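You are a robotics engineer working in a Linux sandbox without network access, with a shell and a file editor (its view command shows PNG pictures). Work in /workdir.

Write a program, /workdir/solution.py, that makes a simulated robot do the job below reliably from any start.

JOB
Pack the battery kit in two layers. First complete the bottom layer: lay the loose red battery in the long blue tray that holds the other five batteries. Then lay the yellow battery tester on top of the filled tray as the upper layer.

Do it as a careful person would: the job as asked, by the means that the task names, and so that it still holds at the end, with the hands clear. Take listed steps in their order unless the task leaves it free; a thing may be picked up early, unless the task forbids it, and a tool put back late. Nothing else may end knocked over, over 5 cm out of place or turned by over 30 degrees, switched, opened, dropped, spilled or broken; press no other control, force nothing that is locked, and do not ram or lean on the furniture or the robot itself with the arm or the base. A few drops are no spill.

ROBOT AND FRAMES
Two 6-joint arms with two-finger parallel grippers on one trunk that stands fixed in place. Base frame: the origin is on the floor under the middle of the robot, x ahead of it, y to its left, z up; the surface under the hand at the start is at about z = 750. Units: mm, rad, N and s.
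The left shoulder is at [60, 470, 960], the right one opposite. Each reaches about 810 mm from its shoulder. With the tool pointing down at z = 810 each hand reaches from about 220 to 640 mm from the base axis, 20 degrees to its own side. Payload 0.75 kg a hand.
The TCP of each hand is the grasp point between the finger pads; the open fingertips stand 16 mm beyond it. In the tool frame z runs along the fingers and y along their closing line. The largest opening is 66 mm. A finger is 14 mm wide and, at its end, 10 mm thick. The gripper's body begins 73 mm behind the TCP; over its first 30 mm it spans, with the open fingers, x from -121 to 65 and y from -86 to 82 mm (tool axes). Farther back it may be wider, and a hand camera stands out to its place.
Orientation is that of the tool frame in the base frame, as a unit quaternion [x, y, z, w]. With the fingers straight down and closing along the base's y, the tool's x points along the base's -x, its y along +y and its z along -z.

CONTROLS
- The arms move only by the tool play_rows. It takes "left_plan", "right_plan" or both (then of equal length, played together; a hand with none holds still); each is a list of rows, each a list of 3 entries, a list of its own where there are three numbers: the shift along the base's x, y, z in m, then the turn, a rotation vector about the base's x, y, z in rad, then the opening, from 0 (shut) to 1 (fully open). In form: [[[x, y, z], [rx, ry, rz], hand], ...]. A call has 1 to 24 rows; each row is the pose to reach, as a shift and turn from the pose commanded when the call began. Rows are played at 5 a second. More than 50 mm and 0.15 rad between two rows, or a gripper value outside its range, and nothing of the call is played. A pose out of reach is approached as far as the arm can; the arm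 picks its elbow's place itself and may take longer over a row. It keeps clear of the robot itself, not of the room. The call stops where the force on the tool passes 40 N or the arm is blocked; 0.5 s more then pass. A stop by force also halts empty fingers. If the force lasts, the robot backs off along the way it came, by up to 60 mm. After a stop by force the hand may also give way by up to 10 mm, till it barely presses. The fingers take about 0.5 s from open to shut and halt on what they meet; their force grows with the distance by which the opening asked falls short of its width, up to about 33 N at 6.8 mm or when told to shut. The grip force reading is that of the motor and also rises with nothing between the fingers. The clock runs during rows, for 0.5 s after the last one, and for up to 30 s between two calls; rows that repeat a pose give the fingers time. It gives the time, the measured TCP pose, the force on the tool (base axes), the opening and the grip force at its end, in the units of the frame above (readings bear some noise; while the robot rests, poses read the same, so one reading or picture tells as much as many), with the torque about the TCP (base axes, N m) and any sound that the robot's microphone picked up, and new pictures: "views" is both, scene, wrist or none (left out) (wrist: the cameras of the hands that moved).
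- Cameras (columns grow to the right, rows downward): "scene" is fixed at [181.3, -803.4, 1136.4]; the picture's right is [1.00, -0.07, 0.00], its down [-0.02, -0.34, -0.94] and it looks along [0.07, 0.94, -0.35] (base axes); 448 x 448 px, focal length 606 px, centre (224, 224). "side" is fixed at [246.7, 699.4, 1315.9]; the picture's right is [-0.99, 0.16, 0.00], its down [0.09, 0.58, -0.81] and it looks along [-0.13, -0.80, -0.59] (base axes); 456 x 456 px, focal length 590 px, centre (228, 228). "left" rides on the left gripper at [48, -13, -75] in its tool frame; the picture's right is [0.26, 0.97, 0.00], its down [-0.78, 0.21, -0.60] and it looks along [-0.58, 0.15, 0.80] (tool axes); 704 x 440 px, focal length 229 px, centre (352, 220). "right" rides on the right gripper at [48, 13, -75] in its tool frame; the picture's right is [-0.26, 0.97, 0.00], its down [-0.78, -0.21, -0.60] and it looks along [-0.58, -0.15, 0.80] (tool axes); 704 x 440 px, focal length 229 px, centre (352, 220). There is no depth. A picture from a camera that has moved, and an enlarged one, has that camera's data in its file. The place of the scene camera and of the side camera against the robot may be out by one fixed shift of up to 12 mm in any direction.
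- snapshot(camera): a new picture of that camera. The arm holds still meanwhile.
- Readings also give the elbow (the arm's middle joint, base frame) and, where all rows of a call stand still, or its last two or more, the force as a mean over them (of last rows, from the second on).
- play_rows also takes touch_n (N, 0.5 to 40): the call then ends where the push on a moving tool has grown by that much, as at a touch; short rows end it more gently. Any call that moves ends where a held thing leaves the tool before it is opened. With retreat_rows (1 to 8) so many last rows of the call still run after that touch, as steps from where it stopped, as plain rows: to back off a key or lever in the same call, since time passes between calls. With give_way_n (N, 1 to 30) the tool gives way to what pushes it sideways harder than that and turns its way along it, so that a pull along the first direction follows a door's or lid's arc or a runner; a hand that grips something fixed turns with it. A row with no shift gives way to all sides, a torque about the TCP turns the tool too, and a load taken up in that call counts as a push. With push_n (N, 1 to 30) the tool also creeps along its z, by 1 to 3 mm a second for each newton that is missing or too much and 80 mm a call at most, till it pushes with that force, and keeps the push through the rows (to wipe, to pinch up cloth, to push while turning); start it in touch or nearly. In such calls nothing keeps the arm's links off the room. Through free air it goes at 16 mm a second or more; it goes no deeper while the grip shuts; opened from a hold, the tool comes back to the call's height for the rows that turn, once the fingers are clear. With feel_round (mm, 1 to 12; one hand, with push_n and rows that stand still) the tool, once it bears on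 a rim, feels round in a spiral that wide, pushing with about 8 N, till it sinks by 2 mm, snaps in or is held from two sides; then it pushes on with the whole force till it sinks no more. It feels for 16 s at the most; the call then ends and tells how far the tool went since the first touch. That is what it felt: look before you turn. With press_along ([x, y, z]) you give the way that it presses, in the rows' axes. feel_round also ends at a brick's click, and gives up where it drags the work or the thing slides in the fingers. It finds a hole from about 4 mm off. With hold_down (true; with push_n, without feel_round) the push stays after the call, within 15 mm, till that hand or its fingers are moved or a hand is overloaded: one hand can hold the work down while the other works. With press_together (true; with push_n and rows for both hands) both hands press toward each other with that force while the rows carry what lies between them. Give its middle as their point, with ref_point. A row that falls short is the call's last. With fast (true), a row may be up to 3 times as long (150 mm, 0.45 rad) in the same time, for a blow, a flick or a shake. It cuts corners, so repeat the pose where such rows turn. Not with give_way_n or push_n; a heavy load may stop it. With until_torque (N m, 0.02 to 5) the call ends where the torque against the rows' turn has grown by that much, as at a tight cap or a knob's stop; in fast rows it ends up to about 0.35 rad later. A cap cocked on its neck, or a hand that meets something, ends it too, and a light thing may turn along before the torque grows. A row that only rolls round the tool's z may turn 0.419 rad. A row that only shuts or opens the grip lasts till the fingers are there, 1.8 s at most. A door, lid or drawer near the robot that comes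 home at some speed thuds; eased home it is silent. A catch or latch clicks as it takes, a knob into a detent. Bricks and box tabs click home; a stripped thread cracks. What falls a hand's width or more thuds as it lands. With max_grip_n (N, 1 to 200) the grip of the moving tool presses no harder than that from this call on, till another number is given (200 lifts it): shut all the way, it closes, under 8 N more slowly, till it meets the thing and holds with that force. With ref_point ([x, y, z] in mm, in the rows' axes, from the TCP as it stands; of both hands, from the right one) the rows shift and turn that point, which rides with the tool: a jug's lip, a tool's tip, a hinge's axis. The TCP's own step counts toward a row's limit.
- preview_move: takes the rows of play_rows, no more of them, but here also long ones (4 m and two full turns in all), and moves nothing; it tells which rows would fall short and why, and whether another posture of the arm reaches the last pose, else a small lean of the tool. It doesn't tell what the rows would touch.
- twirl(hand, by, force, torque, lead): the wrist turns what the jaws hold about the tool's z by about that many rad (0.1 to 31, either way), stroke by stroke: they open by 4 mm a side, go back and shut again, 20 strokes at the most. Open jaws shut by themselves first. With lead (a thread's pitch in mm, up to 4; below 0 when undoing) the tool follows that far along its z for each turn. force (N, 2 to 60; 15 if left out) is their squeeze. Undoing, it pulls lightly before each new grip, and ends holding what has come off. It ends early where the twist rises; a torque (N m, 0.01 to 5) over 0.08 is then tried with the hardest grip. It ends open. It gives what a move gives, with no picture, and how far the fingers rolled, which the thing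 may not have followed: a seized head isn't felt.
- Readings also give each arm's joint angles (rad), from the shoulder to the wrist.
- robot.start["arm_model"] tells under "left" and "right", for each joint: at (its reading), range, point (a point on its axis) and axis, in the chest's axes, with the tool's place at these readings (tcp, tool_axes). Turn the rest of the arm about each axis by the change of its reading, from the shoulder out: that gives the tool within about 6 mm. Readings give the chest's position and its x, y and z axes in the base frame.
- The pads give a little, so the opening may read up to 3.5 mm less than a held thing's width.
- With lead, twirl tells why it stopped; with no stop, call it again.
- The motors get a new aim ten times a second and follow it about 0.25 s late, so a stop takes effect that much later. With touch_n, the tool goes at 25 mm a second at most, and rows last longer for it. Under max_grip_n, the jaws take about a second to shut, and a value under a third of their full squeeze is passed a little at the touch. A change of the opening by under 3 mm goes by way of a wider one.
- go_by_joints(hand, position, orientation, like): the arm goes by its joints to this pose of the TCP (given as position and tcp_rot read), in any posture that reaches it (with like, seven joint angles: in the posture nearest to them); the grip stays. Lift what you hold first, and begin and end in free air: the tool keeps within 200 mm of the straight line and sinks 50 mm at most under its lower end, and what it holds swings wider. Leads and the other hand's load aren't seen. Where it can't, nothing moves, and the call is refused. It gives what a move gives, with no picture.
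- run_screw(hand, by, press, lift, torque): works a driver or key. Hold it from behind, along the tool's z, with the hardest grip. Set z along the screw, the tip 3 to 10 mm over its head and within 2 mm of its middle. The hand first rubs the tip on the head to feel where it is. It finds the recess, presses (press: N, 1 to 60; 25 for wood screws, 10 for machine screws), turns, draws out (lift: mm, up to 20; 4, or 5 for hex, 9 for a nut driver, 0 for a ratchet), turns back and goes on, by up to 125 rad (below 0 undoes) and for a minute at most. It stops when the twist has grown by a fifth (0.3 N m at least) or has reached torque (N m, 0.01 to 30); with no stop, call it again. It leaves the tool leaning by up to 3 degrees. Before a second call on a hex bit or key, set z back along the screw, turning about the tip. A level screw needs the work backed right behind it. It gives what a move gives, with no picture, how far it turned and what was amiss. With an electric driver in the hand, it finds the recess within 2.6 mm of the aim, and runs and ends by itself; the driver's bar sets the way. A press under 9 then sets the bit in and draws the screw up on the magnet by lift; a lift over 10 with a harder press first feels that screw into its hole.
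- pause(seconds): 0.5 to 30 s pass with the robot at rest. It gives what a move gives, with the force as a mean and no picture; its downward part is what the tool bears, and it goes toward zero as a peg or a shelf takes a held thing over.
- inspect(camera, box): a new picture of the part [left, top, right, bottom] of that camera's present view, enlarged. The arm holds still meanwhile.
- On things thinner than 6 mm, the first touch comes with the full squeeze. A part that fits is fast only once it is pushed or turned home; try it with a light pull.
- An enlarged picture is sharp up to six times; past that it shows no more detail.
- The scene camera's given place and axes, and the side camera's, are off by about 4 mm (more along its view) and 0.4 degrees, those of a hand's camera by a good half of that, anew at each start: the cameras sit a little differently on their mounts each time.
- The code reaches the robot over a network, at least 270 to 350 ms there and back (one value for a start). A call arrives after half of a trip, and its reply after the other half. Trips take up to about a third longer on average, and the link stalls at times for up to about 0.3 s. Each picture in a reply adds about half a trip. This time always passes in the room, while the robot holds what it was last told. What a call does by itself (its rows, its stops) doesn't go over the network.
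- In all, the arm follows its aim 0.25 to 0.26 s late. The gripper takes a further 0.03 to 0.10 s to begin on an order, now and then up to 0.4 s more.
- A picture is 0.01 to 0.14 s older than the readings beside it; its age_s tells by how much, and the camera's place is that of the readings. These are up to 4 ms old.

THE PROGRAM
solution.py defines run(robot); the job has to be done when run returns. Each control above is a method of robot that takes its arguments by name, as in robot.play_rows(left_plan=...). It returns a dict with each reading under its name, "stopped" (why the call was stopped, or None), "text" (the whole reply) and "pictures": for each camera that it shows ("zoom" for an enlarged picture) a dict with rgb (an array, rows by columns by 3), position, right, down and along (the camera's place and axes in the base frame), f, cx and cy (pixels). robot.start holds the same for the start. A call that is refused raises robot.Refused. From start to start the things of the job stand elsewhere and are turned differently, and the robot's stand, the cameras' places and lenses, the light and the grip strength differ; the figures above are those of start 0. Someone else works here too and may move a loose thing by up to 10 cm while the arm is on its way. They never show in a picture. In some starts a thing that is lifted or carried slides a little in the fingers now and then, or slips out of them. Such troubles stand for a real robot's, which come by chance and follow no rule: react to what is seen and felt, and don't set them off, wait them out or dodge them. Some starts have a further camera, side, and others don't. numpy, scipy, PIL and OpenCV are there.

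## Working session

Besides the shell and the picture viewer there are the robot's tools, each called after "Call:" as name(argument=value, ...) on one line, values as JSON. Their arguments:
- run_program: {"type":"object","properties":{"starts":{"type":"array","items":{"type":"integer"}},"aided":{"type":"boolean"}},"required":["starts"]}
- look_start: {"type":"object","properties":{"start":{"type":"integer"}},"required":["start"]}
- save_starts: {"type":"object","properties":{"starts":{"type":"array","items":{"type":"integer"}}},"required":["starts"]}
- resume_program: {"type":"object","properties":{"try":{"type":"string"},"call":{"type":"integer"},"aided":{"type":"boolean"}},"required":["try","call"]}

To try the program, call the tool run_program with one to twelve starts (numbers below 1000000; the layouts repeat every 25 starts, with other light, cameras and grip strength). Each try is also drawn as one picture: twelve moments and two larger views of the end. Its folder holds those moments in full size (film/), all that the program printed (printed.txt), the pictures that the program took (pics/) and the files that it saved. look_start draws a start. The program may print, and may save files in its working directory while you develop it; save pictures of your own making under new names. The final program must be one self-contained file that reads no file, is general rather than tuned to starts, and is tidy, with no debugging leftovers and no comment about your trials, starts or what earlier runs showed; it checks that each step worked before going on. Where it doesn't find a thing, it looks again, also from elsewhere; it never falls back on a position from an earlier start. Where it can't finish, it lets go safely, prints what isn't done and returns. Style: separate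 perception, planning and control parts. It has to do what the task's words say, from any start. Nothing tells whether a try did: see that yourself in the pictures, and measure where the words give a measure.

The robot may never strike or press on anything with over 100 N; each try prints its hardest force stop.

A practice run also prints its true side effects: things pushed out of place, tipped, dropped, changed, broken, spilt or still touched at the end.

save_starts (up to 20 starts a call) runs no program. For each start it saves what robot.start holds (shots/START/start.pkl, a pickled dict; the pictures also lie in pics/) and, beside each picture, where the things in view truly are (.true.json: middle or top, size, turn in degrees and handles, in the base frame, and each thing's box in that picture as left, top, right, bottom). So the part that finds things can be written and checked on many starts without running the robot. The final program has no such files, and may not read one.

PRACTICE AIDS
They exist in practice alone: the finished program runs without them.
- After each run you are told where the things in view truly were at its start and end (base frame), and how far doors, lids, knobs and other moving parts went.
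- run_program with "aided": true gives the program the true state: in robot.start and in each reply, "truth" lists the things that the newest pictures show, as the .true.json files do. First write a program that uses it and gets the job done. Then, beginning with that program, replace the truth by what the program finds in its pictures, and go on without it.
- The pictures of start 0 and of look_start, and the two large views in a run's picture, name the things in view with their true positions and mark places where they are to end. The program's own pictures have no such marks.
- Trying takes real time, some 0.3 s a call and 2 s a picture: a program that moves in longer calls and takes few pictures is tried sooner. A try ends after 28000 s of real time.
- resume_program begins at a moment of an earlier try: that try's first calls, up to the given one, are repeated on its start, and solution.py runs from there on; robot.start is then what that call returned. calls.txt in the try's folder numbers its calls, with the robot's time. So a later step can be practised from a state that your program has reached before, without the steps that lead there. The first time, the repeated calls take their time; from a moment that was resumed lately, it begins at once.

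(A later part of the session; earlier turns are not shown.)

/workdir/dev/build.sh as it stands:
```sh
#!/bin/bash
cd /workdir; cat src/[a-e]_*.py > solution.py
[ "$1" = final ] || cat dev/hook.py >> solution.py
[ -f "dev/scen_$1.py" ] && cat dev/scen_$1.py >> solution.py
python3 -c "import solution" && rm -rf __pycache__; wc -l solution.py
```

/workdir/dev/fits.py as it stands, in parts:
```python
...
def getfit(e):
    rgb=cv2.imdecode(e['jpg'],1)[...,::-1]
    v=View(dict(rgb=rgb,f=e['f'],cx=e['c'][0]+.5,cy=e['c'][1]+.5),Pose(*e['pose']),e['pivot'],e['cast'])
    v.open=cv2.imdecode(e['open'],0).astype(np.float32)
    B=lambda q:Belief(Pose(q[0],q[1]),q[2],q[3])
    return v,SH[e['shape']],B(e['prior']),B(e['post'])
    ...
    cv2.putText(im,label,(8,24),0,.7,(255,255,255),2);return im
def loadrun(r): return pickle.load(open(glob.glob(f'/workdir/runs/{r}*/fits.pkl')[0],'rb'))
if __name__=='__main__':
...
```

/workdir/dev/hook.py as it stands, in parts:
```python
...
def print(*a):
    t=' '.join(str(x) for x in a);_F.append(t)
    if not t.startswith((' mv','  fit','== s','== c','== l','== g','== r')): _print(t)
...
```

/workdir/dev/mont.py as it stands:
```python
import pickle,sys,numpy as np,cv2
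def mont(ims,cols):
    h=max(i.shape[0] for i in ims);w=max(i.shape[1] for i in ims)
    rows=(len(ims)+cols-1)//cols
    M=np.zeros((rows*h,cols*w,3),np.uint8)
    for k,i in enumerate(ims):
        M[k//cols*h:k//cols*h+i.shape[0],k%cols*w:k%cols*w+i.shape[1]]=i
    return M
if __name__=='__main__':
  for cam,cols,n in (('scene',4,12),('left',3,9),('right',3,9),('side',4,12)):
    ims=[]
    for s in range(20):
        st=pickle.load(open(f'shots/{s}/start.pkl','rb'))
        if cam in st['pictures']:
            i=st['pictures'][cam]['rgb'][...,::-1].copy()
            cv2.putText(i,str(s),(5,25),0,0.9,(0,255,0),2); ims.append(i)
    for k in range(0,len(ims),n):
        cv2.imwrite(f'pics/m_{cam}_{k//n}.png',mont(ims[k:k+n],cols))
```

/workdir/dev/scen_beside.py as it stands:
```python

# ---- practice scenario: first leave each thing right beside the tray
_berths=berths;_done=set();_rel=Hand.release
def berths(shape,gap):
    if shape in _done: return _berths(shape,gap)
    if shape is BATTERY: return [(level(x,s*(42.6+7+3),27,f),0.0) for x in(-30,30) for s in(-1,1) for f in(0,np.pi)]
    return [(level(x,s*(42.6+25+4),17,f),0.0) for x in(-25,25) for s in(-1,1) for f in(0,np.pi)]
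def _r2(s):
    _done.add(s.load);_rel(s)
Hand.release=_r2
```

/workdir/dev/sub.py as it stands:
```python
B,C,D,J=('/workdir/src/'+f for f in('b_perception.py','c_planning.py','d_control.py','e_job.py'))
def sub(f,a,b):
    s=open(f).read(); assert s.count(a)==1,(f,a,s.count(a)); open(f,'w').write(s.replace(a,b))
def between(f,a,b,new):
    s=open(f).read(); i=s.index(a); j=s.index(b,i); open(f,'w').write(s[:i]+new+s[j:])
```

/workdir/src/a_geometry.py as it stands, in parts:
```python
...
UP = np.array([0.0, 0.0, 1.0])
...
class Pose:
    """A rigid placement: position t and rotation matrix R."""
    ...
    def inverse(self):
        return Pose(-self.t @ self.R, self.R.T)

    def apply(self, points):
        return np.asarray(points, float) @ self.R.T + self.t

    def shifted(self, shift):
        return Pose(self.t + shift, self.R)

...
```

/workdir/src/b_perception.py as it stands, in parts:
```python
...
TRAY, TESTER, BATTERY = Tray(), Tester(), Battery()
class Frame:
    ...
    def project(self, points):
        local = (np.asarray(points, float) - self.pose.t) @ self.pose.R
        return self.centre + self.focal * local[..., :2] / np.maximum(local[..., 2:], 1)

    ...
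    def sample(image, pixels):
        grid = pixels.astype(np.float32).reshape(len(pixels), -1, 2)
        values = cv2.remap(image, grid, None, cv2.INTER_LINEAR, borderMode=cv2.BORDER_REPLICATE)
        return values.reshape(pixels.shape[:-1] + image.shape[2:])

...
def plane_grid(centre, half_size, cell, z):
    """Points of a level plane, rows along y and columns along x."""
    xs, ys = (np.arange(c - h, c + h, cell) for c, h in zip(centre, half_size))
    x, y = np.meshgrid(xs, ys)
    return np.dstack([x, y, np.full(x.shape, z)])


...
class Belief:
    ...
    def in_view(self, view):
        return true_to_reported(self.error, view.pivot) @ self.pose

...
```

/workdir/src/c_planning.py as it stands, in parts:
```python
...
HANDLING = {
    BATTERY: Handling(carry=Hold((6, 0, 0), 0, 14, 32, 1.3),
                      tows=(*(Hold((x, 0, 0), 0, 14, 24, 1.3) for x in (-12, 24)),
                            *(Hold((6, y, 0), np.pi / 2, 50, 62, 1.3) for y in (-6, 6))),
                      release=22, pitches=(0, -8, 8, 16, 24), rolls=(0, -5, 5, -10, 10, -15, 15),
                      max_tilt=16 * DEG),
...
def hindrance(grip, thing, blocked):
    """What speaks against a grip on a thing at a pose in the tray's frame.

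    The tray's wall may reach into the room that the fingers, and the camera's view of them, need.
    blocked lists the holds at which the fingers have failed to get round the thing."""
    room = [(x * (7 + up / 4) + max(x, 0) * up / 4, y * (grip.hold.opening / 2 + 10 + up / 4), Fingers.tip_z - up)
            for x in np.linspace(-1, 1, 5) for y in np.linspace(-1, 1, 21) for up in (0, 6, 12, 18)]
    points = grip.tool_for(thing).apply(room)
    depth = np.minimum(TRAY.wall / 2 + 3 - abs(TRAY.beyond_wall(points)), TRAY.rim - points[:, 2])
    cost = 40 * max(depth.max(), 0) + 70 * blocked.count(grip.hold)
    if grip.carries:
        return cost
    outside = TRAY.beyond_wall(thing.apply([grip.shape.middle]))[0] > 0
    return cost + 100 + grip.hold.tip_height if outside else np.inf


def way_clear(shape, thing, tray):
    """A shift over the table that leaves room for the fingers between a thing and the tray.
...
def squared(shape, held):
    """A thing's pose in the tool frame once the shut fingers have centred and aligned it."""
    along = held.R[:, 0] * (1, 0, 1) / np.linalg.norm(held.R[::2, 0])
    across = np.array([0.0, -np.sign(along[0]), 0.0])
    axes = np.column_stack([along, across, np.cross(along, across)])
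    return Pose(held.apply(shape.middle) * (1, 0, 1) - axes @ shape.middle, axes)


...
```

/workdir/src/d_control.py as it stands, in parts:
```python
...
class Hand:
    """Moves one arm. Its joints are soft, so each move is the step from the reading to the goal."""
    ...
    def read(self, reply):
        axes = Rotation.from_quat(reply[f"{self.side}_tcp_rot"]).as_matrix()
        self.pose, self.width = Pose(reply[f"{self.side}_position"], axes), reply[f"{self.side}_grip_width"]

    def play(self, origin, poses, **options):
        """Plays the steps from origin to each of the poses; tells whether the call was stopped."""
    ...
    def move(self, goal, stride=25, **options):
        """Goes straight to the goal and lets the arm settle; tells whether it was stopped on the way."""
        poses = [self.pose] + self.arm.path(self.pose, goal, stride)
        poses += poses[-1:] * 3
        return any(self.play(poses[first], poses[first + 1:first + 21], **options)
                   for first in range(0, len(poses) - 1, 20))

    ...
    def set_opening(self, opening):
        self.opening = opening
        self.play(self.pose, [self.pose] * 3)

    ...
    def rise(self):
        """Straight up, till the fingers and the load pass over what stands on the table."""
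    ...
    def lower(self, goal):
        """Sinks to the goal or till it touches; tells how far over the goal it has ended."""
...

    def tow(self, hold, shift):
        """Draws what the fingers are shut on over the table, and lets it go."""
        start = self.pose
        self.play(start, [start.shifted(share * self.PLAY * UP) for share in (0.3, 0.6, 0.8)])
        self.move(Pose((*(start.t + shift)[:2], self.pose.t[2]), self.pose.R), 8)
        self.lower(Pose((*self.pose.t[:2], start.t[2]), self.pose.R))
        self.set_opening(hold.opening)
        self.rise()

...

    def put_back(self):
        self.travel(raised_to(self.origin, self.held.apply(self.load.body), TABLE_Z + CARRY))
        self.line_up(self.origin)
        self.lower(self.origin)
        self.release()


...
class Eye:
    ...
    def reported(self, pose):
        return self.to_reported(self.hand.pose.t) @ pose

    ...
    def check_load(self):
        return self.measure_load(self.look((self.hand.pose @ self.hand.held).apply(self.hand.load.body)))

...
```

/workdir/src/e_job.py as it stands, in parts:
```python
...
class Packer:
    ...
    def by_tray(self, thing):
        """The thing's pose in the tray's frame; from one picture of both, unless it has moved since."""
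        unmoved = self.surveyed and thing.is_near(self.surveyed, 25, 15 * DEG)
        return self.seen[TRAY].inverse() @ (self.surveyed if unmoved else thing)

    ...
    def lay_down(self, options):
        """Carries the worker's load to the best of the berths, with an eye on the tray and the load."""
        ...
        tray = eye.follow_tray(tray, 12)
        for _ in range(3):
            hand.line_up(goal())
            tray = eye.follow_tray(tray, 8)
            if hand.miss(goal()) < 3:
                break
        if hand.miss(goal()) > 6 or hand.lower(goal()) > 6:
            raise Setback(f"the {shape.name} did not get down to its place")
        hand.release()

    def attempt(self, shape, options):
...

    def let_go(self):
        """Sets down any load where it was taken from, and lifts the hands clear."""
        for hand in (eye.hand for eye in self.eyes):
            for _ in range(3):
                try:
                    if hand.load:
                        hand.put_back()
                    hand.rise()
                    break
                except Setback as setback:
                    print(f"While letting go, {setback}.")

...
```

```bash
cd /workdir/dev; cat > e1.py <<'E'
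from sub import *
between(D,'    def tow(self','    def put_back(self','''    def take_on(self, shape, held):
        """Notes what the fingers are shut on; from now on each move checks that it is still there."""
        self.load, self.held, self.origin = shape, held, self.pose

    def tow(self, shift):
        """Draws the load over the table, with its weight partly taken."""
        start = self.pose
        self.play(start, [start.shifted(share * self.PLAY * UP) for share in (0.3, 0.6, 0.8)])
        self.move(Pose((*(start.t + shift)[:2], self.pose.t[2]), self.pose.R), 8)
        self.lower(Pose((*self.pose.t[:2], start.t[2]), self.pose.R))

    def release(self, opening):
        self.load = None
        self.set_opening(opening)
        self.rise()

''')
sub(D,'''        self.lower(self.origin)
        self.release()''','''        self.lower(self.origin)
        self.release(HANDLING[self.load].carry.opening)''')
sub(J,'''        hand.release()
''','''        hand.release(HANDLING[shape].release)
''')
between(J,'        if grip.carries:\n            hand.lift','    def let_go','''        held = hand.pose.inverse() @ eye.reported(thing)
        hand.take_on(shape, squared(shape, held) if grip.carries else held)
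        if grip.carries:
            hand.rise()
            eye.check_load()
            self.lay_down(options)
        else:
            print(f"The {shape.name} is drawn clear first.")
            tray = self.seen[TRAY]
            hand.tow(way_clear(shape, tray @ self.by_tray(thing), tray))
            hand.release(grip.hold.opening)

''')
E
python3 e1.py
sed -i 's/def _r2(s):/def _r2(s,o):/; s/_rel(s)$/_rel(s,o)/' scen_beside.py
cat > scen_relay.py <<'E'

# ---- practice scenario: first lay the tester across the rims
_berths=berths;_done=set();_rel=Hand.release
def berths(shape,gap):
    b=_berths(shape,gap)
    return b if shape in _done or shape is BATTERY else [o for o in b if o[1]==15.0]
def _r2(s,o):
    _done.add(s.load);_rel(s,o)
Hand.release=_r2
E
./build.sh relay
```

```text
1390 solution.py
```

Call:
run_program(starts=[10,15])

```text
start 10: the program ran to its end; ended at 268 s after 137 calls; force stops 0; side effects: none; picture: runs/013_start10/film.png
truly, at the start (base frame, mm): rechargeable battery middle [297.0, -246.0, 757.0], turned 68.0 degrees; battery tray top [385.0, -92.0, 753.0], turned 112.0 degrees; battery tester middle [294.0, 267.0, 763.0], turned -179.0 degrees; battery tray middle [385.0, -92.0, 760.0], turned 112.0 degrees; rechargeable battery middle [409.0, -168.0, 761.0], turned 114.0 degrees; rechargeable battery middle [411.0, -147.0, 761.0], turned 116.0 degrees; rechargeable battery middle [359.0, -24.0, 761.0], turned 136.0 degrees; rechargeable battery middle [392.0, -118.0, 761.0], turned 95.0 degrees; battery tester button middle [293.0, 309.0, 778.0], slid to -0.0 (shut 0.0, open 2.0); rechargeable battery middle [387.0, -78.0, 761.0], turned 118.0 degrees; red game controller right stick middle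 [571.0, -231.0, 801.0], turned to 0.0 degrees (shut -22.0, open 22.0); red game controller direction pad middle [569.0, -179.0, 794.0], slid to -0.0 (shut 0.0, open 2.0); usb stick middle [498.0, 230.0, 754.0], turned -74.0 degrees; red game controller middle [557.0, -205.0, 771.0], turned -90.0 degrees; solid state drive middle [550.0, 85.0, 753.0], turned -104.0 degrees; red game controller left stick middle [593.0, -153.0, 796.0], turned to 0.0 degrees (shut -22.0, open 22.0)
truly, at the end (base frame, mm): rechargeable battery middle [365.0, -59.0, 761.0], turned 122.0 degrees; battery tray top [380.0, -98.0, 753.0], turned 112.0 degrees; battery tester middle [374.0, -88.0, 781.0], turned 22.0 degrees; battery tray middle [380.0, -98.0, 760.0], turned 112.0 degrees; sponge middle [518.0, -375.0, 766.0]; rechargeable battery middle [404.0, -173.0, 761.0], turned 114.0 degrees; battery tester button middle [389.0, -127.0, 796.0], slid to -0.0 (shut 0.0, open 2.0); rechargeable battery middle [407.0, -153.0, 761.0], turned 116.0 degrees; usb stick middle [498.0, 230.0, 754.0], turned -74.0 degrees; rechargeable battery middle [387.0, -124.0, 761.0], turned 95.0 degrees; mug middle [560.0, -505.0, 797.0], turned -150.0 degrees; red game controller right stick middle [571.0, -231.0, 801.0], turned to 0.0 degrees (shut -22.0, open 22.0); rechargeable battery middle [383.0, -86.0, 761.0], turned 121.0 degrees; print button middle [632.0, -396.0, 803.0], slid to -0.0 (shut 0.0, open 2.0); red game controller direction pad middle [569.0, -179.0, 794.0], slid to -0.0 (shut 0.0, open 2.0); red game controller middle [557.0, -205.0, 771.0], turned -90.0 degrees
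truly, parts that move: battery tester button slides from 0 (shut) to 2 (open) mm: -0 at the start, -0 to -0 on the way, -0 at the end; red game controller right stick turns from -22 (shut) to 22 (open) degrees: 0 at the start, 0 to 0 on the way, 0 at the end; red game controller direction pad slides from 0 (shut) to 2 (open) mm: -0 at the start, -0 to -0 on the way, -0 at the end; red game controller left stick turns from -22 (shut) to 22 (open) degrees: 0 at the start, 0 to 0 on the way, 0 at the end; print button slides from 0 (shut) to 2 (open) mm: -0 at the start, -0 to -0 on the way, -0 at the end; red game controller button 3 slides from 0 (shut) to 2 (open) mm: -0 at the start, -0 to -0 on the way, -0 at the end; red game controller button 2 slides from 0 (shut) to 2 (open) mm: -0 at the start, -0 to -0 on the way, -0 at the end; red game controller button 4 slides from 0 (shut) to 2 (open) mm: -0 at the start, -0 to -0 on the way, -0 at the end
== packed battery True [41.8 -1.7 10.6] 100 [ 0.8 -0. ]
Starting over: the tester is no longer seen where it was.
== packed tester False [39.6  0.2 19.3] 87 [-0.2 -0. ]
== packed tester True [11.1  3.  17.9] -180 [-0.2  0.7]
The kit is packed.

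start 15: the program ran to its end; ended at 228 s after 123 calls; force stops 0; side effects: cell blue was pushed out of place; picture: runs/013_start15/film.png
truly, at the start (base frame, mm): rechargeable battery middle [302.0, -216.0, 757.0], turned -91.0 degrees; battery tray top [303.0, 6.0, 753.0], turned -102.0 degrees; battery tester middle [408.0, 140.0, 763.0], turned -179.0 degrees; battery tray middle [303.0, 6.0, 760.0], turned -102.0 degrees; battery tester button middle [408.0, 182.0, 778.0], slid to -0.0 (shut 0.0, open 2.0); rechargeable battery middle [326.0, 82.0, 761.0], turned -100.0 degrees; rechargeable battery middle [312.0, 66.0, 761.0], turned -98.0 degrees; rechargeable battery middle [312.0, 32.0, 761.0], turned -119.0 degrees; usb stick middle [498.0, 230.0, 754.0], turned -74.0 degrees; solid state drive middle [550.0, 85.0, 753.0], turned -104.0 degrees; rechargeable battery middle [294.0, -4.0, 761.0], turned -96.0 degrees; red game controller right stick middle [571.0, -231.0, 801.0], turned to 0.0 degrees (shut -22.0, open 22.0); red game controller direction pad middle [569.0, -179.0, 794.0], slid to -0.0 (shut 0.0, open 2.0); marker pen middle [525.0, -40.0, 759.0], turned -102.0 degrees; rechargeable battery middle [286.0, -65.0, 761.0], turned -78.0 degrees; battery charger middle [590.0, 230.0, 763.0], turned -96.0 degrees
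truly, at the end (base frame, mm): rechargeable battery middle [292.0, -32.0, 761.0], turned -95.0 degrees; battery tray top [299.0, 10.0, 753.0], turned -101.0 degrees; battery tester middle [296.0, -1.0, 781.0], turned 170.0 degrees; battery tray middle [299.0, 10.0, 760.0], turned -101.0 degrees; sponge middle [518.0, -375.0, 766.0]; usb stick middle [498.0, 230.0, 754.0], turned -74.0 degrees; mug middle [560.0, -505.0, 797.0], turned -150.0 degrees; red game controller right stick middle [571.0, -231.0, 801.0], turned to 0.0 degrees (shut -22.0, open 22.0); rechargeable battery middle [320.0, 86.0, 761.0], turned -99.0 degrees; rechargeable battery middle [307.0, 70.0, 761.0], turned -97.0 degrees; rechargeable battery middle [284.0, -63.0, 761.0], turned -78.0 degrees; print button middle [632.0, -396.0, 803.0], slid to -0.0 (shut 0.0, open 2.0); battery tester button middle [303.0, 40.0, 796.0], slid to -0.0 (shut 0.0, open 2.0); red game controller middle [557.0, -205.0, 771.0], turned -90.0 degrees; red game controller direction pad middle [569.0, -179.0, 794.0], slid to -0.0 (shut 0.0, open 2.0); lid middle [620.0, -605.0, 960.0], turned -90.0 degrees
truly, parts that move: battery tester button slides from 0 (shut) to 2 (open) mm: -0 at the start, -0 to -0 on the way, -0 at the end; red game controller right stick turns from -22 (shut) to 22 (open) degrees: 0 at the start, 0 to 0 on the way, 0 at the end; red game controller direction pad slides from 0 (shut) to 2 (open) mm: -0 at the start, -0 to -0 on the way, -0 at the end; red game controller left stick turns from -22 (shut) to 22 (open) degrees: 0 at the start, 0 to 0 on the way, 0 at the end; clone button slides from 0 (shut) to 2 (open) mm: -0 at the start, -0 to -0 on the way, -0 at the end; print button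 slides from 0 (shut) to 2 (open) mm: -0 at the start, -0 to -0 on the way, -0 at the end; duplicator power switch turns from -9 (shut) to 9 (open) degrees: -9 at the start, -9 to -9 on the way, -9 at the end; red game controller button 2 slides from 0 (shut) to 2 (open) mm: -0 at the start, -0 to -0 on the way, -0 at the end
== packed battery True [-43.   -0.6   8.8] -85 [-0.3 -0. ]
== packed tester False [38.6 -1.  19.7] 89 [ 0.4 -0.4]
== packed tester True [-12.6   0.4  17.9] 0 [0.7 0.4]
The kit is packed.
```

View /workdir/runs/013_start15/film.png

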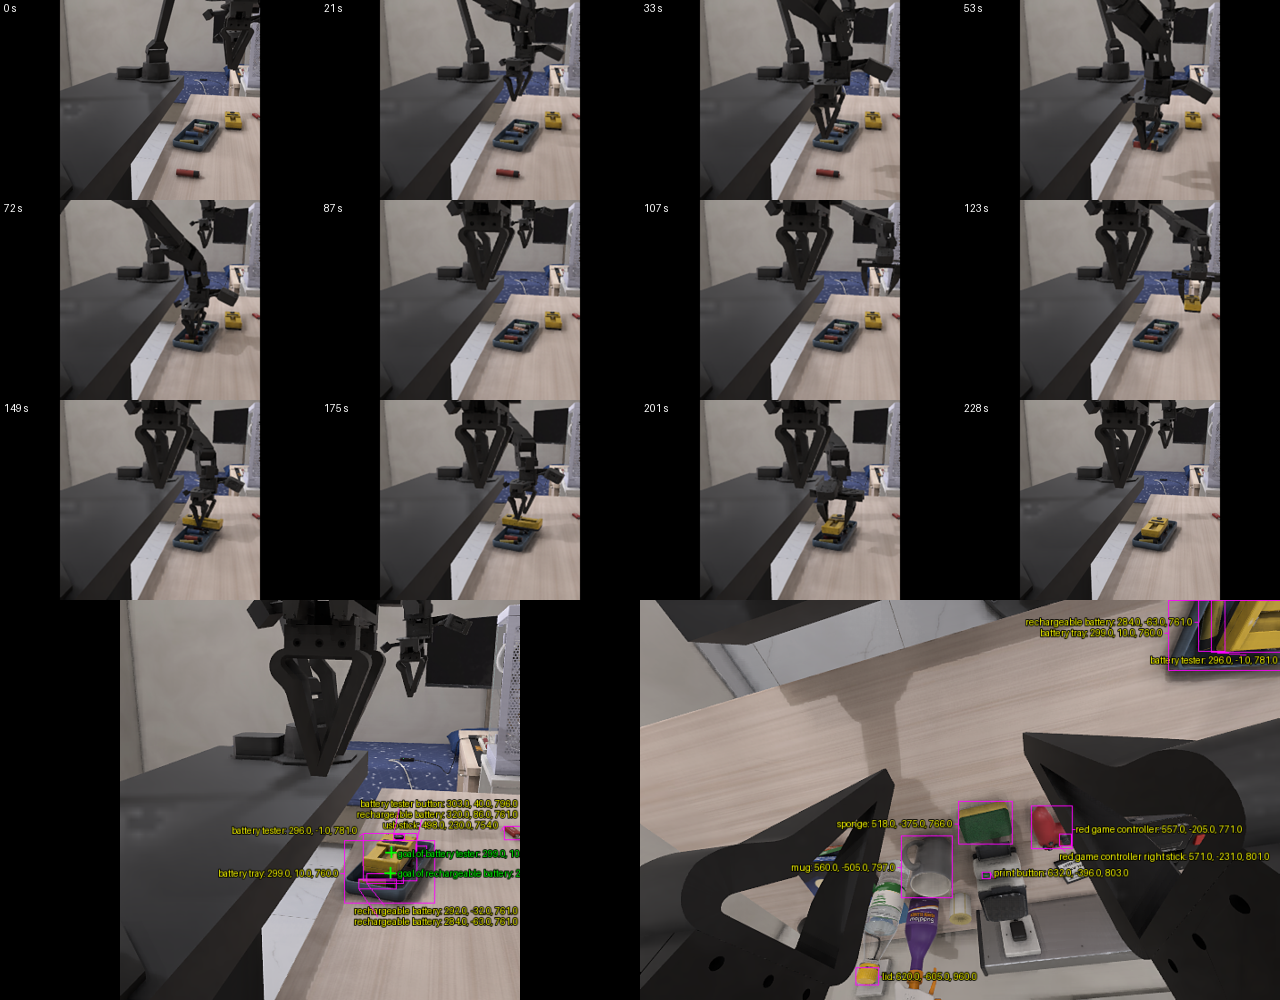

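```bash
cd /workdir; grep -n "tray z\|== " runs/013_start15/log.txt | cut -c1-140 ; ls runs/013_start15/pics | wc -l
```

```text
7:  fit#4 c8 tray z3.3 sup 0.03 lk 1.0 vis 0.76 str 0.4 t [323.2 -89.4 750. ] yaw 91.7 tilt [ 0. -0.] dz 0.3 w [1.2 0.3]
8:  fit#5 c11 tray z15.0 sup 0.24 lk 1.0 vis 1.00 str 0.2 t [183.9 404.2 750. ] yaw 89.9 tilt [-0. -0.] dz -0.4 w [-0.  0.]
9:  fit#6 c12 tray z9.1 sup 0.66 lk 1.0 vis 1.00 str 1.6 t [303.3   8.4 750. ] yaw 77.7 tilt [ 0.3 -0.1] dz 5.3 w [-0.3  0.2]
10:  fit#7 c14 tray z6.7 sup 0.97 lk 1.0 vis 1.00 str 0.3 t [299.2   0.7 750. ] yaw 77.9 tilt [-0.  0.] dz -0.6 w [ 0.  -0.1]
12:  fit#8 c17 tray z2.1 sup 1.00 lk 1.0 vis 0.87 str 0.7 t [299.5  10.6 750. ] yaw 76.0 tilt [ 0. -0.] dz 1.7 w [-0.2  1.8]
13:== gap [-40.    0.   10.7] 95
14:== survey battery ->  
18:== choose_grip battery -> ('right', (6, 0, 0), 0, 0, 0) 
28:== lower -> -0.5 32.1
29:== shut_on ->  13.0
34:  fit#17 c35 tray z1.0 sup 0.98 lk 1.0 vis 0.61 str 1.0 t [300.1  12.  750. ] yaw 75.9 tilt [ 0.  -0.1] dz 2.1 w [0.1 1.2]
37:  fit#19 c37 tray z1.0 sup 1.00 lk 1.0 vis 0.55 str 0.6 t [300.5  10.6 750. ] yaw 76.3 tilt [ 0.  -0.1] dz 1.8 w [0.1 1.5]
40:  fit#21 c39 tray z1.0 sup 0.99 lk 1.0 vis 0.50 str 0.5 t [300.1  11.  750.1] yaw 76.4 tilt [0. 0.] dz 1.6 w [-0.   1.5]
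43:== lower -> -0.7 13.0
45:== release ->  21.9
47:  fit#22 c47 tray z2.3 sup 1.00 lk 1.0 vis 0.92 str 0.4 t [298.8  10.9 750. ] yaw 75.9 tilt [ 0. -0.] dz 1.5 w [-0.2  1.7]
48:== gap [-16.    0.   10.7] 95
51:== packed battery True [-43.   -0.6   8.8] -85 [-0.3 -0. ]
52:== survey battery ->  
55:  fit#25 c53 tray z2.1 sup 0.99 lk 1.0 vis 0.91 str 1.9 t [301.9  14.3 750. ] yaw 80.2 tilt [-0.  0.] dz -2.0 w [ 3.  -5.5]
56:== gap [-18.    0.   10.7] 95
57:== survey tester ->  
61:== choose_grip tester -> ('left', (0, 0, 14), 1.0, 0, 0) 
70:== lower -> -0.6 66.0
71:== shut_on ->  49.3
76:  fit#34 c71 tray z1.0 sup 1.00 lk 1.0 vis 0.44 str 0.6 t [303.    9.7 750. ] yaw 80.3 tilt [0. 0.] dz -2.6 w [ 2.8 -5.6]
79:  fit#36 c73 tray z1.0 sup 1.00 lk 1.0 vis 0.32 str 0.9 t [305.4  11.  750.1] yaw 81.0 tilt [-0. -0.] dz -3.3 w [ 3.2 -5.4]
83:  fit#38 c76 tray z1.0 sup 1.00 lk 1.0 vis 0.28 str 0.5 t [306.5  11.3 750. ] yaw 81.4 tilt [-0. -0.] dz -3.4 w [ 3.3 -5.2]
89:== lower -> 1.0 49.4
91:== release ->  61.7
93:  fit#39 c88 tray z2.2 sup 0.96 lk 1.0 vis 0.68 str 0.8 t [300.9  15.6 750. ] yaw 79.8 tilt [-0. -0.] dz -2.4 w [ 3.5 -5.1]
94:== gap [-18.    0.   10.7] 95
97:== packed tester False [38.6 -1.  19.7] 89 [ 0.4 -0.4]
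98:== survey tester ->  
99:== choose_grip tester -> ('left', (0, 0, 14), 1.0, 0, 0) 
109:== lower -> 0.6 65.4
110:== shut_on ->  49.6
115:  fit#48 c105 tray z1.0 sup 1.00 lk 1.0 vis 0.33 str 1.5 t [307.6   2.4 750. ] yaw 83.7 tilt [0. 0.] dz -0.7 w [ 3.2 -4. ]
118:  fit#50 c107 tray z1.0 sup 1.00 lk 1.0 vis 0.15 str 1.9 t [297.    3.8 750. ] yaw 82.5 tilt [ 0. -0.] dz -2.4 w [ 1.8 -5.2]
122:  fit#52 c110 tray z1.0 sup 0.92 lk 1.0 vis 0.13 str 0.6 t [296.6   5.5 750. ] yaw 82.2 tilt [ 0. -0.] dz -2.1 w [ 1.4 -5.1]
126:== lower -> 2.4 49.6
128:== release ->  61.8
130:  fit#53 c120 tray z2.1 sup 1.00 lk 1.0 vis 0.84 str 1.4 t [296.6  19.5 750. ] yaw 81.3 tilt [-0.1  0. ] dz -1.5 w [ 3.3 -5.4]
131:== gap [ 6.   0.  10.7] 90
134:== packed tester True [-12.6   0.4  17.9] 0 [0.7 0.4]
135:== survey tester ->  
126
```

```bash
cd /workdir/dev; python3 fits.py 013_start15:8,22,25,39,50,53; sed -n 30,46p ../runs/013_start15/log.txt | cut -c1-170;  sed -n 110,130p ../runs/013_start15/log.txt | cut -c1-170
```

```text
 mv c32 t51.8 r [ 301.3 -211.4  846. ] err [ -5.2  -5.9 -14.4] rot [-1.7  1.6 -0. ] F [-0.7, 0.5, -10.5] w 13.0 
  fit#15 c33 battery z2.3 sup 0.88 lk 0.0 vis 0.46 str 0.5 t [ 7.  -0.1  9.9] yaw -179.9 tilt [-0.6 -0. ] dz 0.0 w [-0.  0.]
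 mv c34 t57.0 r [326.1   1.5 827. ] err [4.9 0.7 6.9] rot [ 0.9 -1.3 -0.1] F [-12.1, -21.7, 0.1] w 13.0 
  fit#16 c35 battery z1.0 sup 0.88 lk 0.0 vis 0.41 str 0.5 t [ 6.7 -0.3 10.4] yaw -179.8 tilt [-0.8 -0. ] dz -0.0 w [-0.  0.]
  fit#17 c35 tray z1.0 sup 0.98 lk 1.0 vis 0.61 str 1.0 t [300.1  12.  750. ] yaw 75.9 tilt [ 0.  -0.1] dz 2.1 w [0.1 1.2]
 mv c36 t60.2 r [291.2 -27.  827.9] err [ -0.8  -0.8 -16.6] rot [-2.1  0.8 -0.1] F [11.0, 20.6, -5.5] w 13.0 
  fit#18 c37 battery z1.0 sup 0.88 lk 0.0 vis 0.41 str 0.4 t [ 6.9 -0.2 10.2] yaw 179.9 tilt [ 0.2 -0. ] dz 0.0 w [-0. -0.]
  fit#19 c37 tray z1.0 sup 1.00 lk 1.0 vis 0.55 str 0.6 t [300.5  10.6 750. ] yaw 76.3 tilt [ 0.  -0.1] dz 1.8 w [0.1 1.5]
 mv c38 t63.2 r [291.9 -28.4 798.9] err [-0.3 -0.4  0. ] rot [ 0.1  0.  -0.1] F [10.7, 19.1, -6.8] w 13.0 
  fit#20 c39 battery z1.0 sup 0.88 lk 0.0 vis 0.41 str 0.4 t [ 6.9 -0.3 10. ] yaw -179.8 tilt [-0.1 -0. ] dz 0.0 w [-0.  0.]
  fit#21 c39 tray z1.0 sup 0.99 lk 1.0 vis 0.50 str 0.5 t [300.1  11.  750.1] yaw 76.4 tilt [0. 0.] dz 1.6 w [-0.   1.5]
 mv c40 t67.0 r [291.6 -28.  770.6] err [ 2.7  5.9 21.6] rot [ 2.2 -1.2  0.1] F [2.5, 4.0, 4.5] w 13.0 T
 mv c41 t70.0 r [291.6 -24.8 770.6] err [ 0.5 -0.6 -0.7] rot [ 0.   0.  -0.1] F [0.9, 1.2, 4.4] w 13.0 T
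== lower -> -0.7 13.0
 mv c43 t75.4 r [292.2 -25.5 871.4] err [ -3.3  -5.8 -24. ] rot [-2.2  1.1 -0.3] F [0.0, -0.6, -8.7] w 21.9 
== release ->  21.9
 mv c44 t77.7 r [298.4   8.3 885. ] err [ 3.5  4.6 19.4] rot [ 2.  -1.1  0. ] F [-9.8, -22.2, -2.7] w 21.9 
== shut_on ->  49.6
 mv c101 t183.6 l [310.8  50.  856.1] err [ -3.7   5.7 -23.6] rot [ 2.4  1.5 -0.2] F [1.6, -0.4, -9.3] w 49.6 
  fit#46 c102 tester z1.3 sup 0.99 lk 1.0 vis 0.83 str 1.1 t [-1.8  0.3 21.4] yaw -0.8 tilt [0.5 0.6] dz -0.0 w [0. 0.]
 mv c104 t190.5 l [327.9 164.9 836.9] err [ 0.5 -5.1 10.3] rot [-0.   4.2 -0.3] F [11.8, -10.2, -5.2] w 49.6 
  fit#47 c105 tester z1.0 sup 0.99 lk 1.0 vis 0.83 str 1.2 t [-2.   0.4 21.5] yaw -0.8 tilt [0.9 0.7] dz -0.0 w [0. 0.]
  fit#48 c105 tray z1.0 sup 1.00 lk 1.0 vis 0.33 str 1.5 t [307.6   2.4 750. ] yaw 83.7 tilt [0. 0.] dz -0.7 w [ 3.2 -4. ]
 mv c106 t194.8 l [307.8   4.1 835.8] err [1.9 2.  8.9] rot [-0.7 -1.  -0.1] F [-10.1, 19.8, 0.5] w 49.6 
  fit#49 c107 tester z1.0 sup 0.99 lk 1.0 vis 0.83 str 1.0 t [-1.7  0.2 21.4] yaw -0.9 tilt [0.4 0.4] dz 0.0 w [ 0. -0.]
  fit#50 c107 tray z1.0 sup 1.00 lk 1.0 vis 0.15 str 1.9 t [297.    3.8 750. ] yaw 82.5 tilt [ 0. -0.] dz -2.4 w [ 1.8 -5.2]
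 mv c108 t198.6 l [297.4   5.4 806.6] err [ 1.8 -4.   3.3] rot [-0.2 -0.4  0.2] F [-1.7, 3.8, 3.0] w 49.6 
 mv c109 t200.6 l [297.4   5.4 806.6] err [-0.7  0.5 -4.6] rot [ 0.4  0.2 -0.1] F [4.3, -7.7, 2.2] w 49.6 
  fit#51 c110 tester z1.0 sup 0.98 lk 1.0 vis 0.82 str 1.2 t [-1.6  0.3 21.1] yaw -0.7 tilt [0.3 0.8] dz 0.0 w [ 0. -0.]
  fit#52 c110 tray z1.0 sup 0.92 lk 1.0 vis 0.13 str 0.6 t [296.6   5.5 750. ] yaw 82.2 tilt [ 0. -0.] dz -2.1 w [ 1.4 -5.1]
 mv c111 t204.0 l [297.    7.  790.9] err [ 0.  -2.4  5. ] rot [-0.4 -0.3 -0. ] F [0.8, -3.5, 4.4] w 49.6 T
 mv c112 t206.3 l [297.    5.2 790.9] err [ 0.  -0.7  2.4] rot [-0.2  0.1  0. ] F [4.3, -7.1, 8.9] w 49.6 T
 mv c113 t208.3 l [297.    4.8 790.9] err [ 0.1 -0.5  2.3] rot [-0.1 -0.1  0. ] F [2.4, -4.9, 11.0] w 49.6 T
== lower -> 2.4 49.6
 mv c116 t214.2 l [296.4   5.3 873.5] err [ -3.7   5.7 -25. ] rot [ 2.4  1.5 -0.2] F [-0.7, 0.8, -8.3] w 61.8 
== release ->  61.8
 mv c117 t219.0 l [300.9  15.6 885. ] err [ 3.2 -3.1 12.5] rot [ 3.  -2.  -0.3] F [-5.3, 11.7, -5.3] w 61.8 
  fit#53 c120 tray z2.1 sup 1.00 lk 1.0 vis 0.84 str 1.4 t [296.6  19.5 750. ] yaw 81.3 tilt [-0.1  0. ] dz -1.5 w [ 3.3 -5.4]
```

View /workdir/pics/a.png

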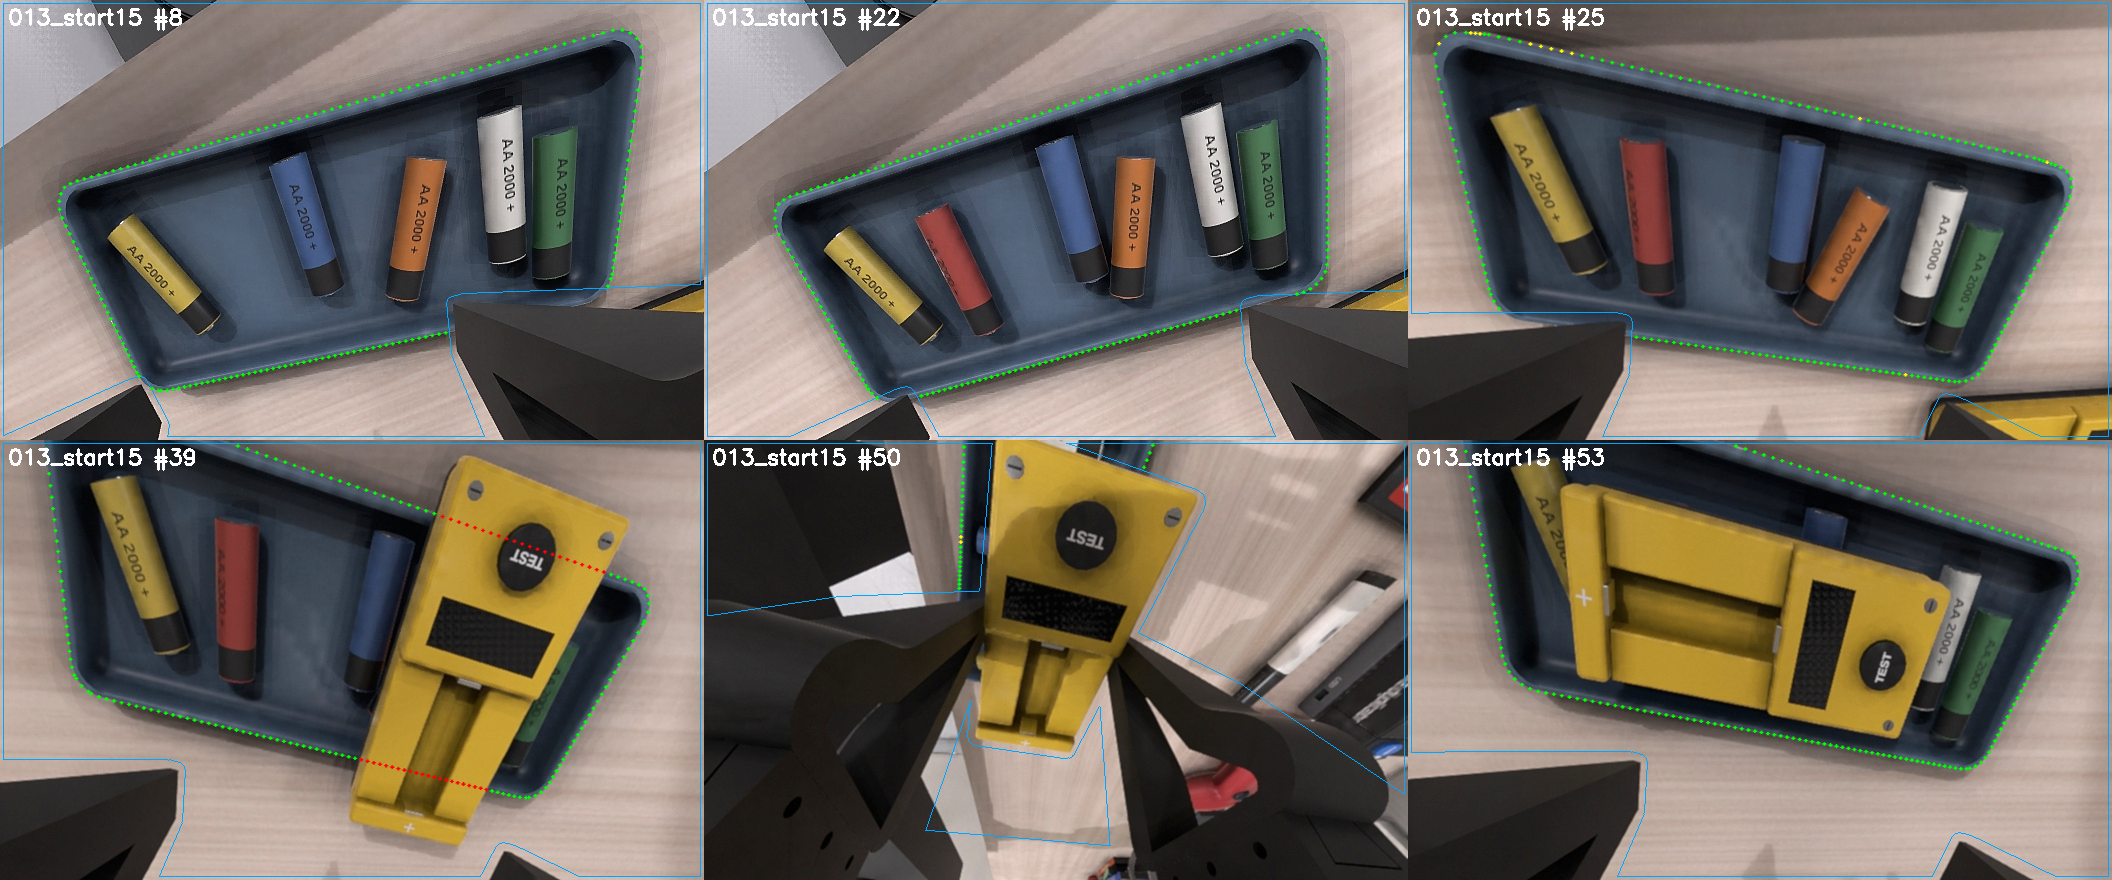

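```bash
cd /workdir/dev; cat load.py; ls ../runs/013_start15; cat > t_cells.py <<'E'
from fits import *
import re
def rect(e):
    v,sh,p,b=getfit(e);tray=b.in_view(v)
    g=plane_grid((0,0),(102,44),0.5,10.7);im=v.sample(v.rgb,v.project(tray.apply(g)))
    return im,v,tray,g
def cells(e):
    im,v,tray,g=rect(e);ch=v.sample(v.chroma,v.project(tray.apply(g)));rg,gb=ch[...,0],ch[...,1]
    med=np.median(ch.reshape(-1,2),0)
    M=dict(yellow=(gb>.6)&(rg<.4),red=(rg>.5)&(gb<.3),blue=(gb<med[1]-.17)&(rg<0),orange=(rg>.45)&(gb>.45))
    out={}
    for k,m in M.items():
        m=cv2.morphologyEx((m&(abs(g[...,1])<34)).astype(np.uint8),cv2.MORPH_OPEN,np.ones((5,5),np.uint8))
        n,lab,st,c=cv2.connectedComponentsWithStats(m)
        if n>1:
            i=1+st[1:,4].argmax()
            if 600<st[i,4]<3000: out[k]=g[lab==i].mean(0)[:2]
    return im,out
ims=[]
for d in sorted(glob.glob('/workdir/runs/*/fits.pkl')):
    r=d.split('/')[-2]
    if len(sys.argv)>1 and not any(r.startswith(a) for a in sys.argv[1:]): continue
    if r[:3]<'006': continue
    L=pickle.load(open(d,'rb'));lines=open(d.replace('fits.pkl','log.txt')).read().split('\n')
    ks=[];last=None
    for l in lines:
        m=re.match(r'  fit#(\d+) c\d+ tray',l)
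        if m: last=int(m.group(1))
        if l.startswith('== gap'): ks.append([last,l])
        if l.startswith('== packed battery True'): break
    if len(ks)<2: continue
    a,ca=cells(L[ks[0][0]]);b,cb=cells(L[ks[-1][0]])
    print(r,ks[0][1][7:],{k:round(ca[k][0],1) for k in ca},'moved',{k:round(cb[k][0]-ca[k][0],1) for k in ca if k in cb},'red',cb.get('red'))
    im=np.hstack([a,b])[...,::-1].clip(0,255).astype(np.uint8).copy();im=cv2.convertScaleAbs(im,alpha=1.3);cv2.putText(im,r,(8,14),0,.5,(255,255,255),1);ims.append(im)
cv2.imwrite('/workdir/pics/a.png',mont(ims,2))
E
python3 t_cells.py
```

```text
import glob,pickle,json,sys
src=''.join(open(f).read() for f in sorted(glob.glob('/workdir/src/[a-e]_*.py')))
exec(compile(src,'main','exec'),globals())
np.set_printoptions(precision=2,suppress=True,linewidth=170)
from mont import mont
def truth(s):
    th={}
    for f in glob.glob(f'/workdir/shots/{s%25}/pics/*.true.json'):
        for t in json.load(open(f))['things']:
            if 'size' in t and 'centre' in t:
                c=t['centre'];a=np.radians(t['yaw'])
                if t['name']=='battery tray': th['tray']=level(c[0],c[1],750,a)
                if t['name']=='battery tester': th['tester']=level(c[0],c[1],750,a-np.pi/2)
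                if t['name']=='rechargeable battery' and c[2]<759: th['battery']=level(c[0],c[1],757,a+np.pi/2)@Pose(-BATTERY.middle)
    return th
MOUNT={}
for h,s in(('left',-1),('right',1)):
    al=np.array([-.577,-.153*s,.802]);ri=np.array([-.256*s,.9667,0]);MOUNT[h]=Pose((47.7,12.8*s,-75.3),Rotation.from_matrix(np.c_[ri,np.cross(al,ri),al]).as_matrix())
def mkview(pic,h=None,cast=np.zeros(2),w=66,shift=np.zeros(3)):
    P=axes_of(pic)
    if not h: return View(pic,P,P.t,cast)
    tool=P@MOUNT[h].inverse();v=View(pic,tool@Pose(-shift)@MOUNT[h],tool.t,cast);v.tool=tool
    for b in Fingers(w).bulk: v.hide(tool.apply(b))
    return v
def draw(view,shape=None,pose=None,im=None,col=(0,255,0)):
    if im is None:
        im=view.rgb[...,::-1].clip(0,255).astype(np.uint8).copy()
        cs,_=cv2.findContours((view.open>.5).astype(np.uint8),cv2.RETR_LIST,cv2.CHAIN_APPROX_SIMPLE);cv2.drawContours(im,cs,-1,(255,128,0),1)
    if pose is not None:
        P,n,_=outline_samples(view,shape,pose)
        for e in view.project(pose.apply(P)): cv2.circle(im,tuple((e*16).astype(int)),14,col,-1,cv2.LINE_AA,4)
    return im
calls.txt
film
film.png
fits.pkl
log.txt
pics
printed.txt
solution.pyTraceback (most recent call last):
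  File "/workdir/dev/t_cells.py", line 24, in <module>
    L=pickle.load(open(d,'rb'));lines=open(d.replace('fits.pkl','log.txt')).read().split('\n')
                                      ~~~~^^^^^^^^^^^^^^^^^^^^^^^^^^^^^^^^^
FileNotFoundError: [Errno 2] No such file or directory: '/workdir/runs/006_start0/log.txt'
```

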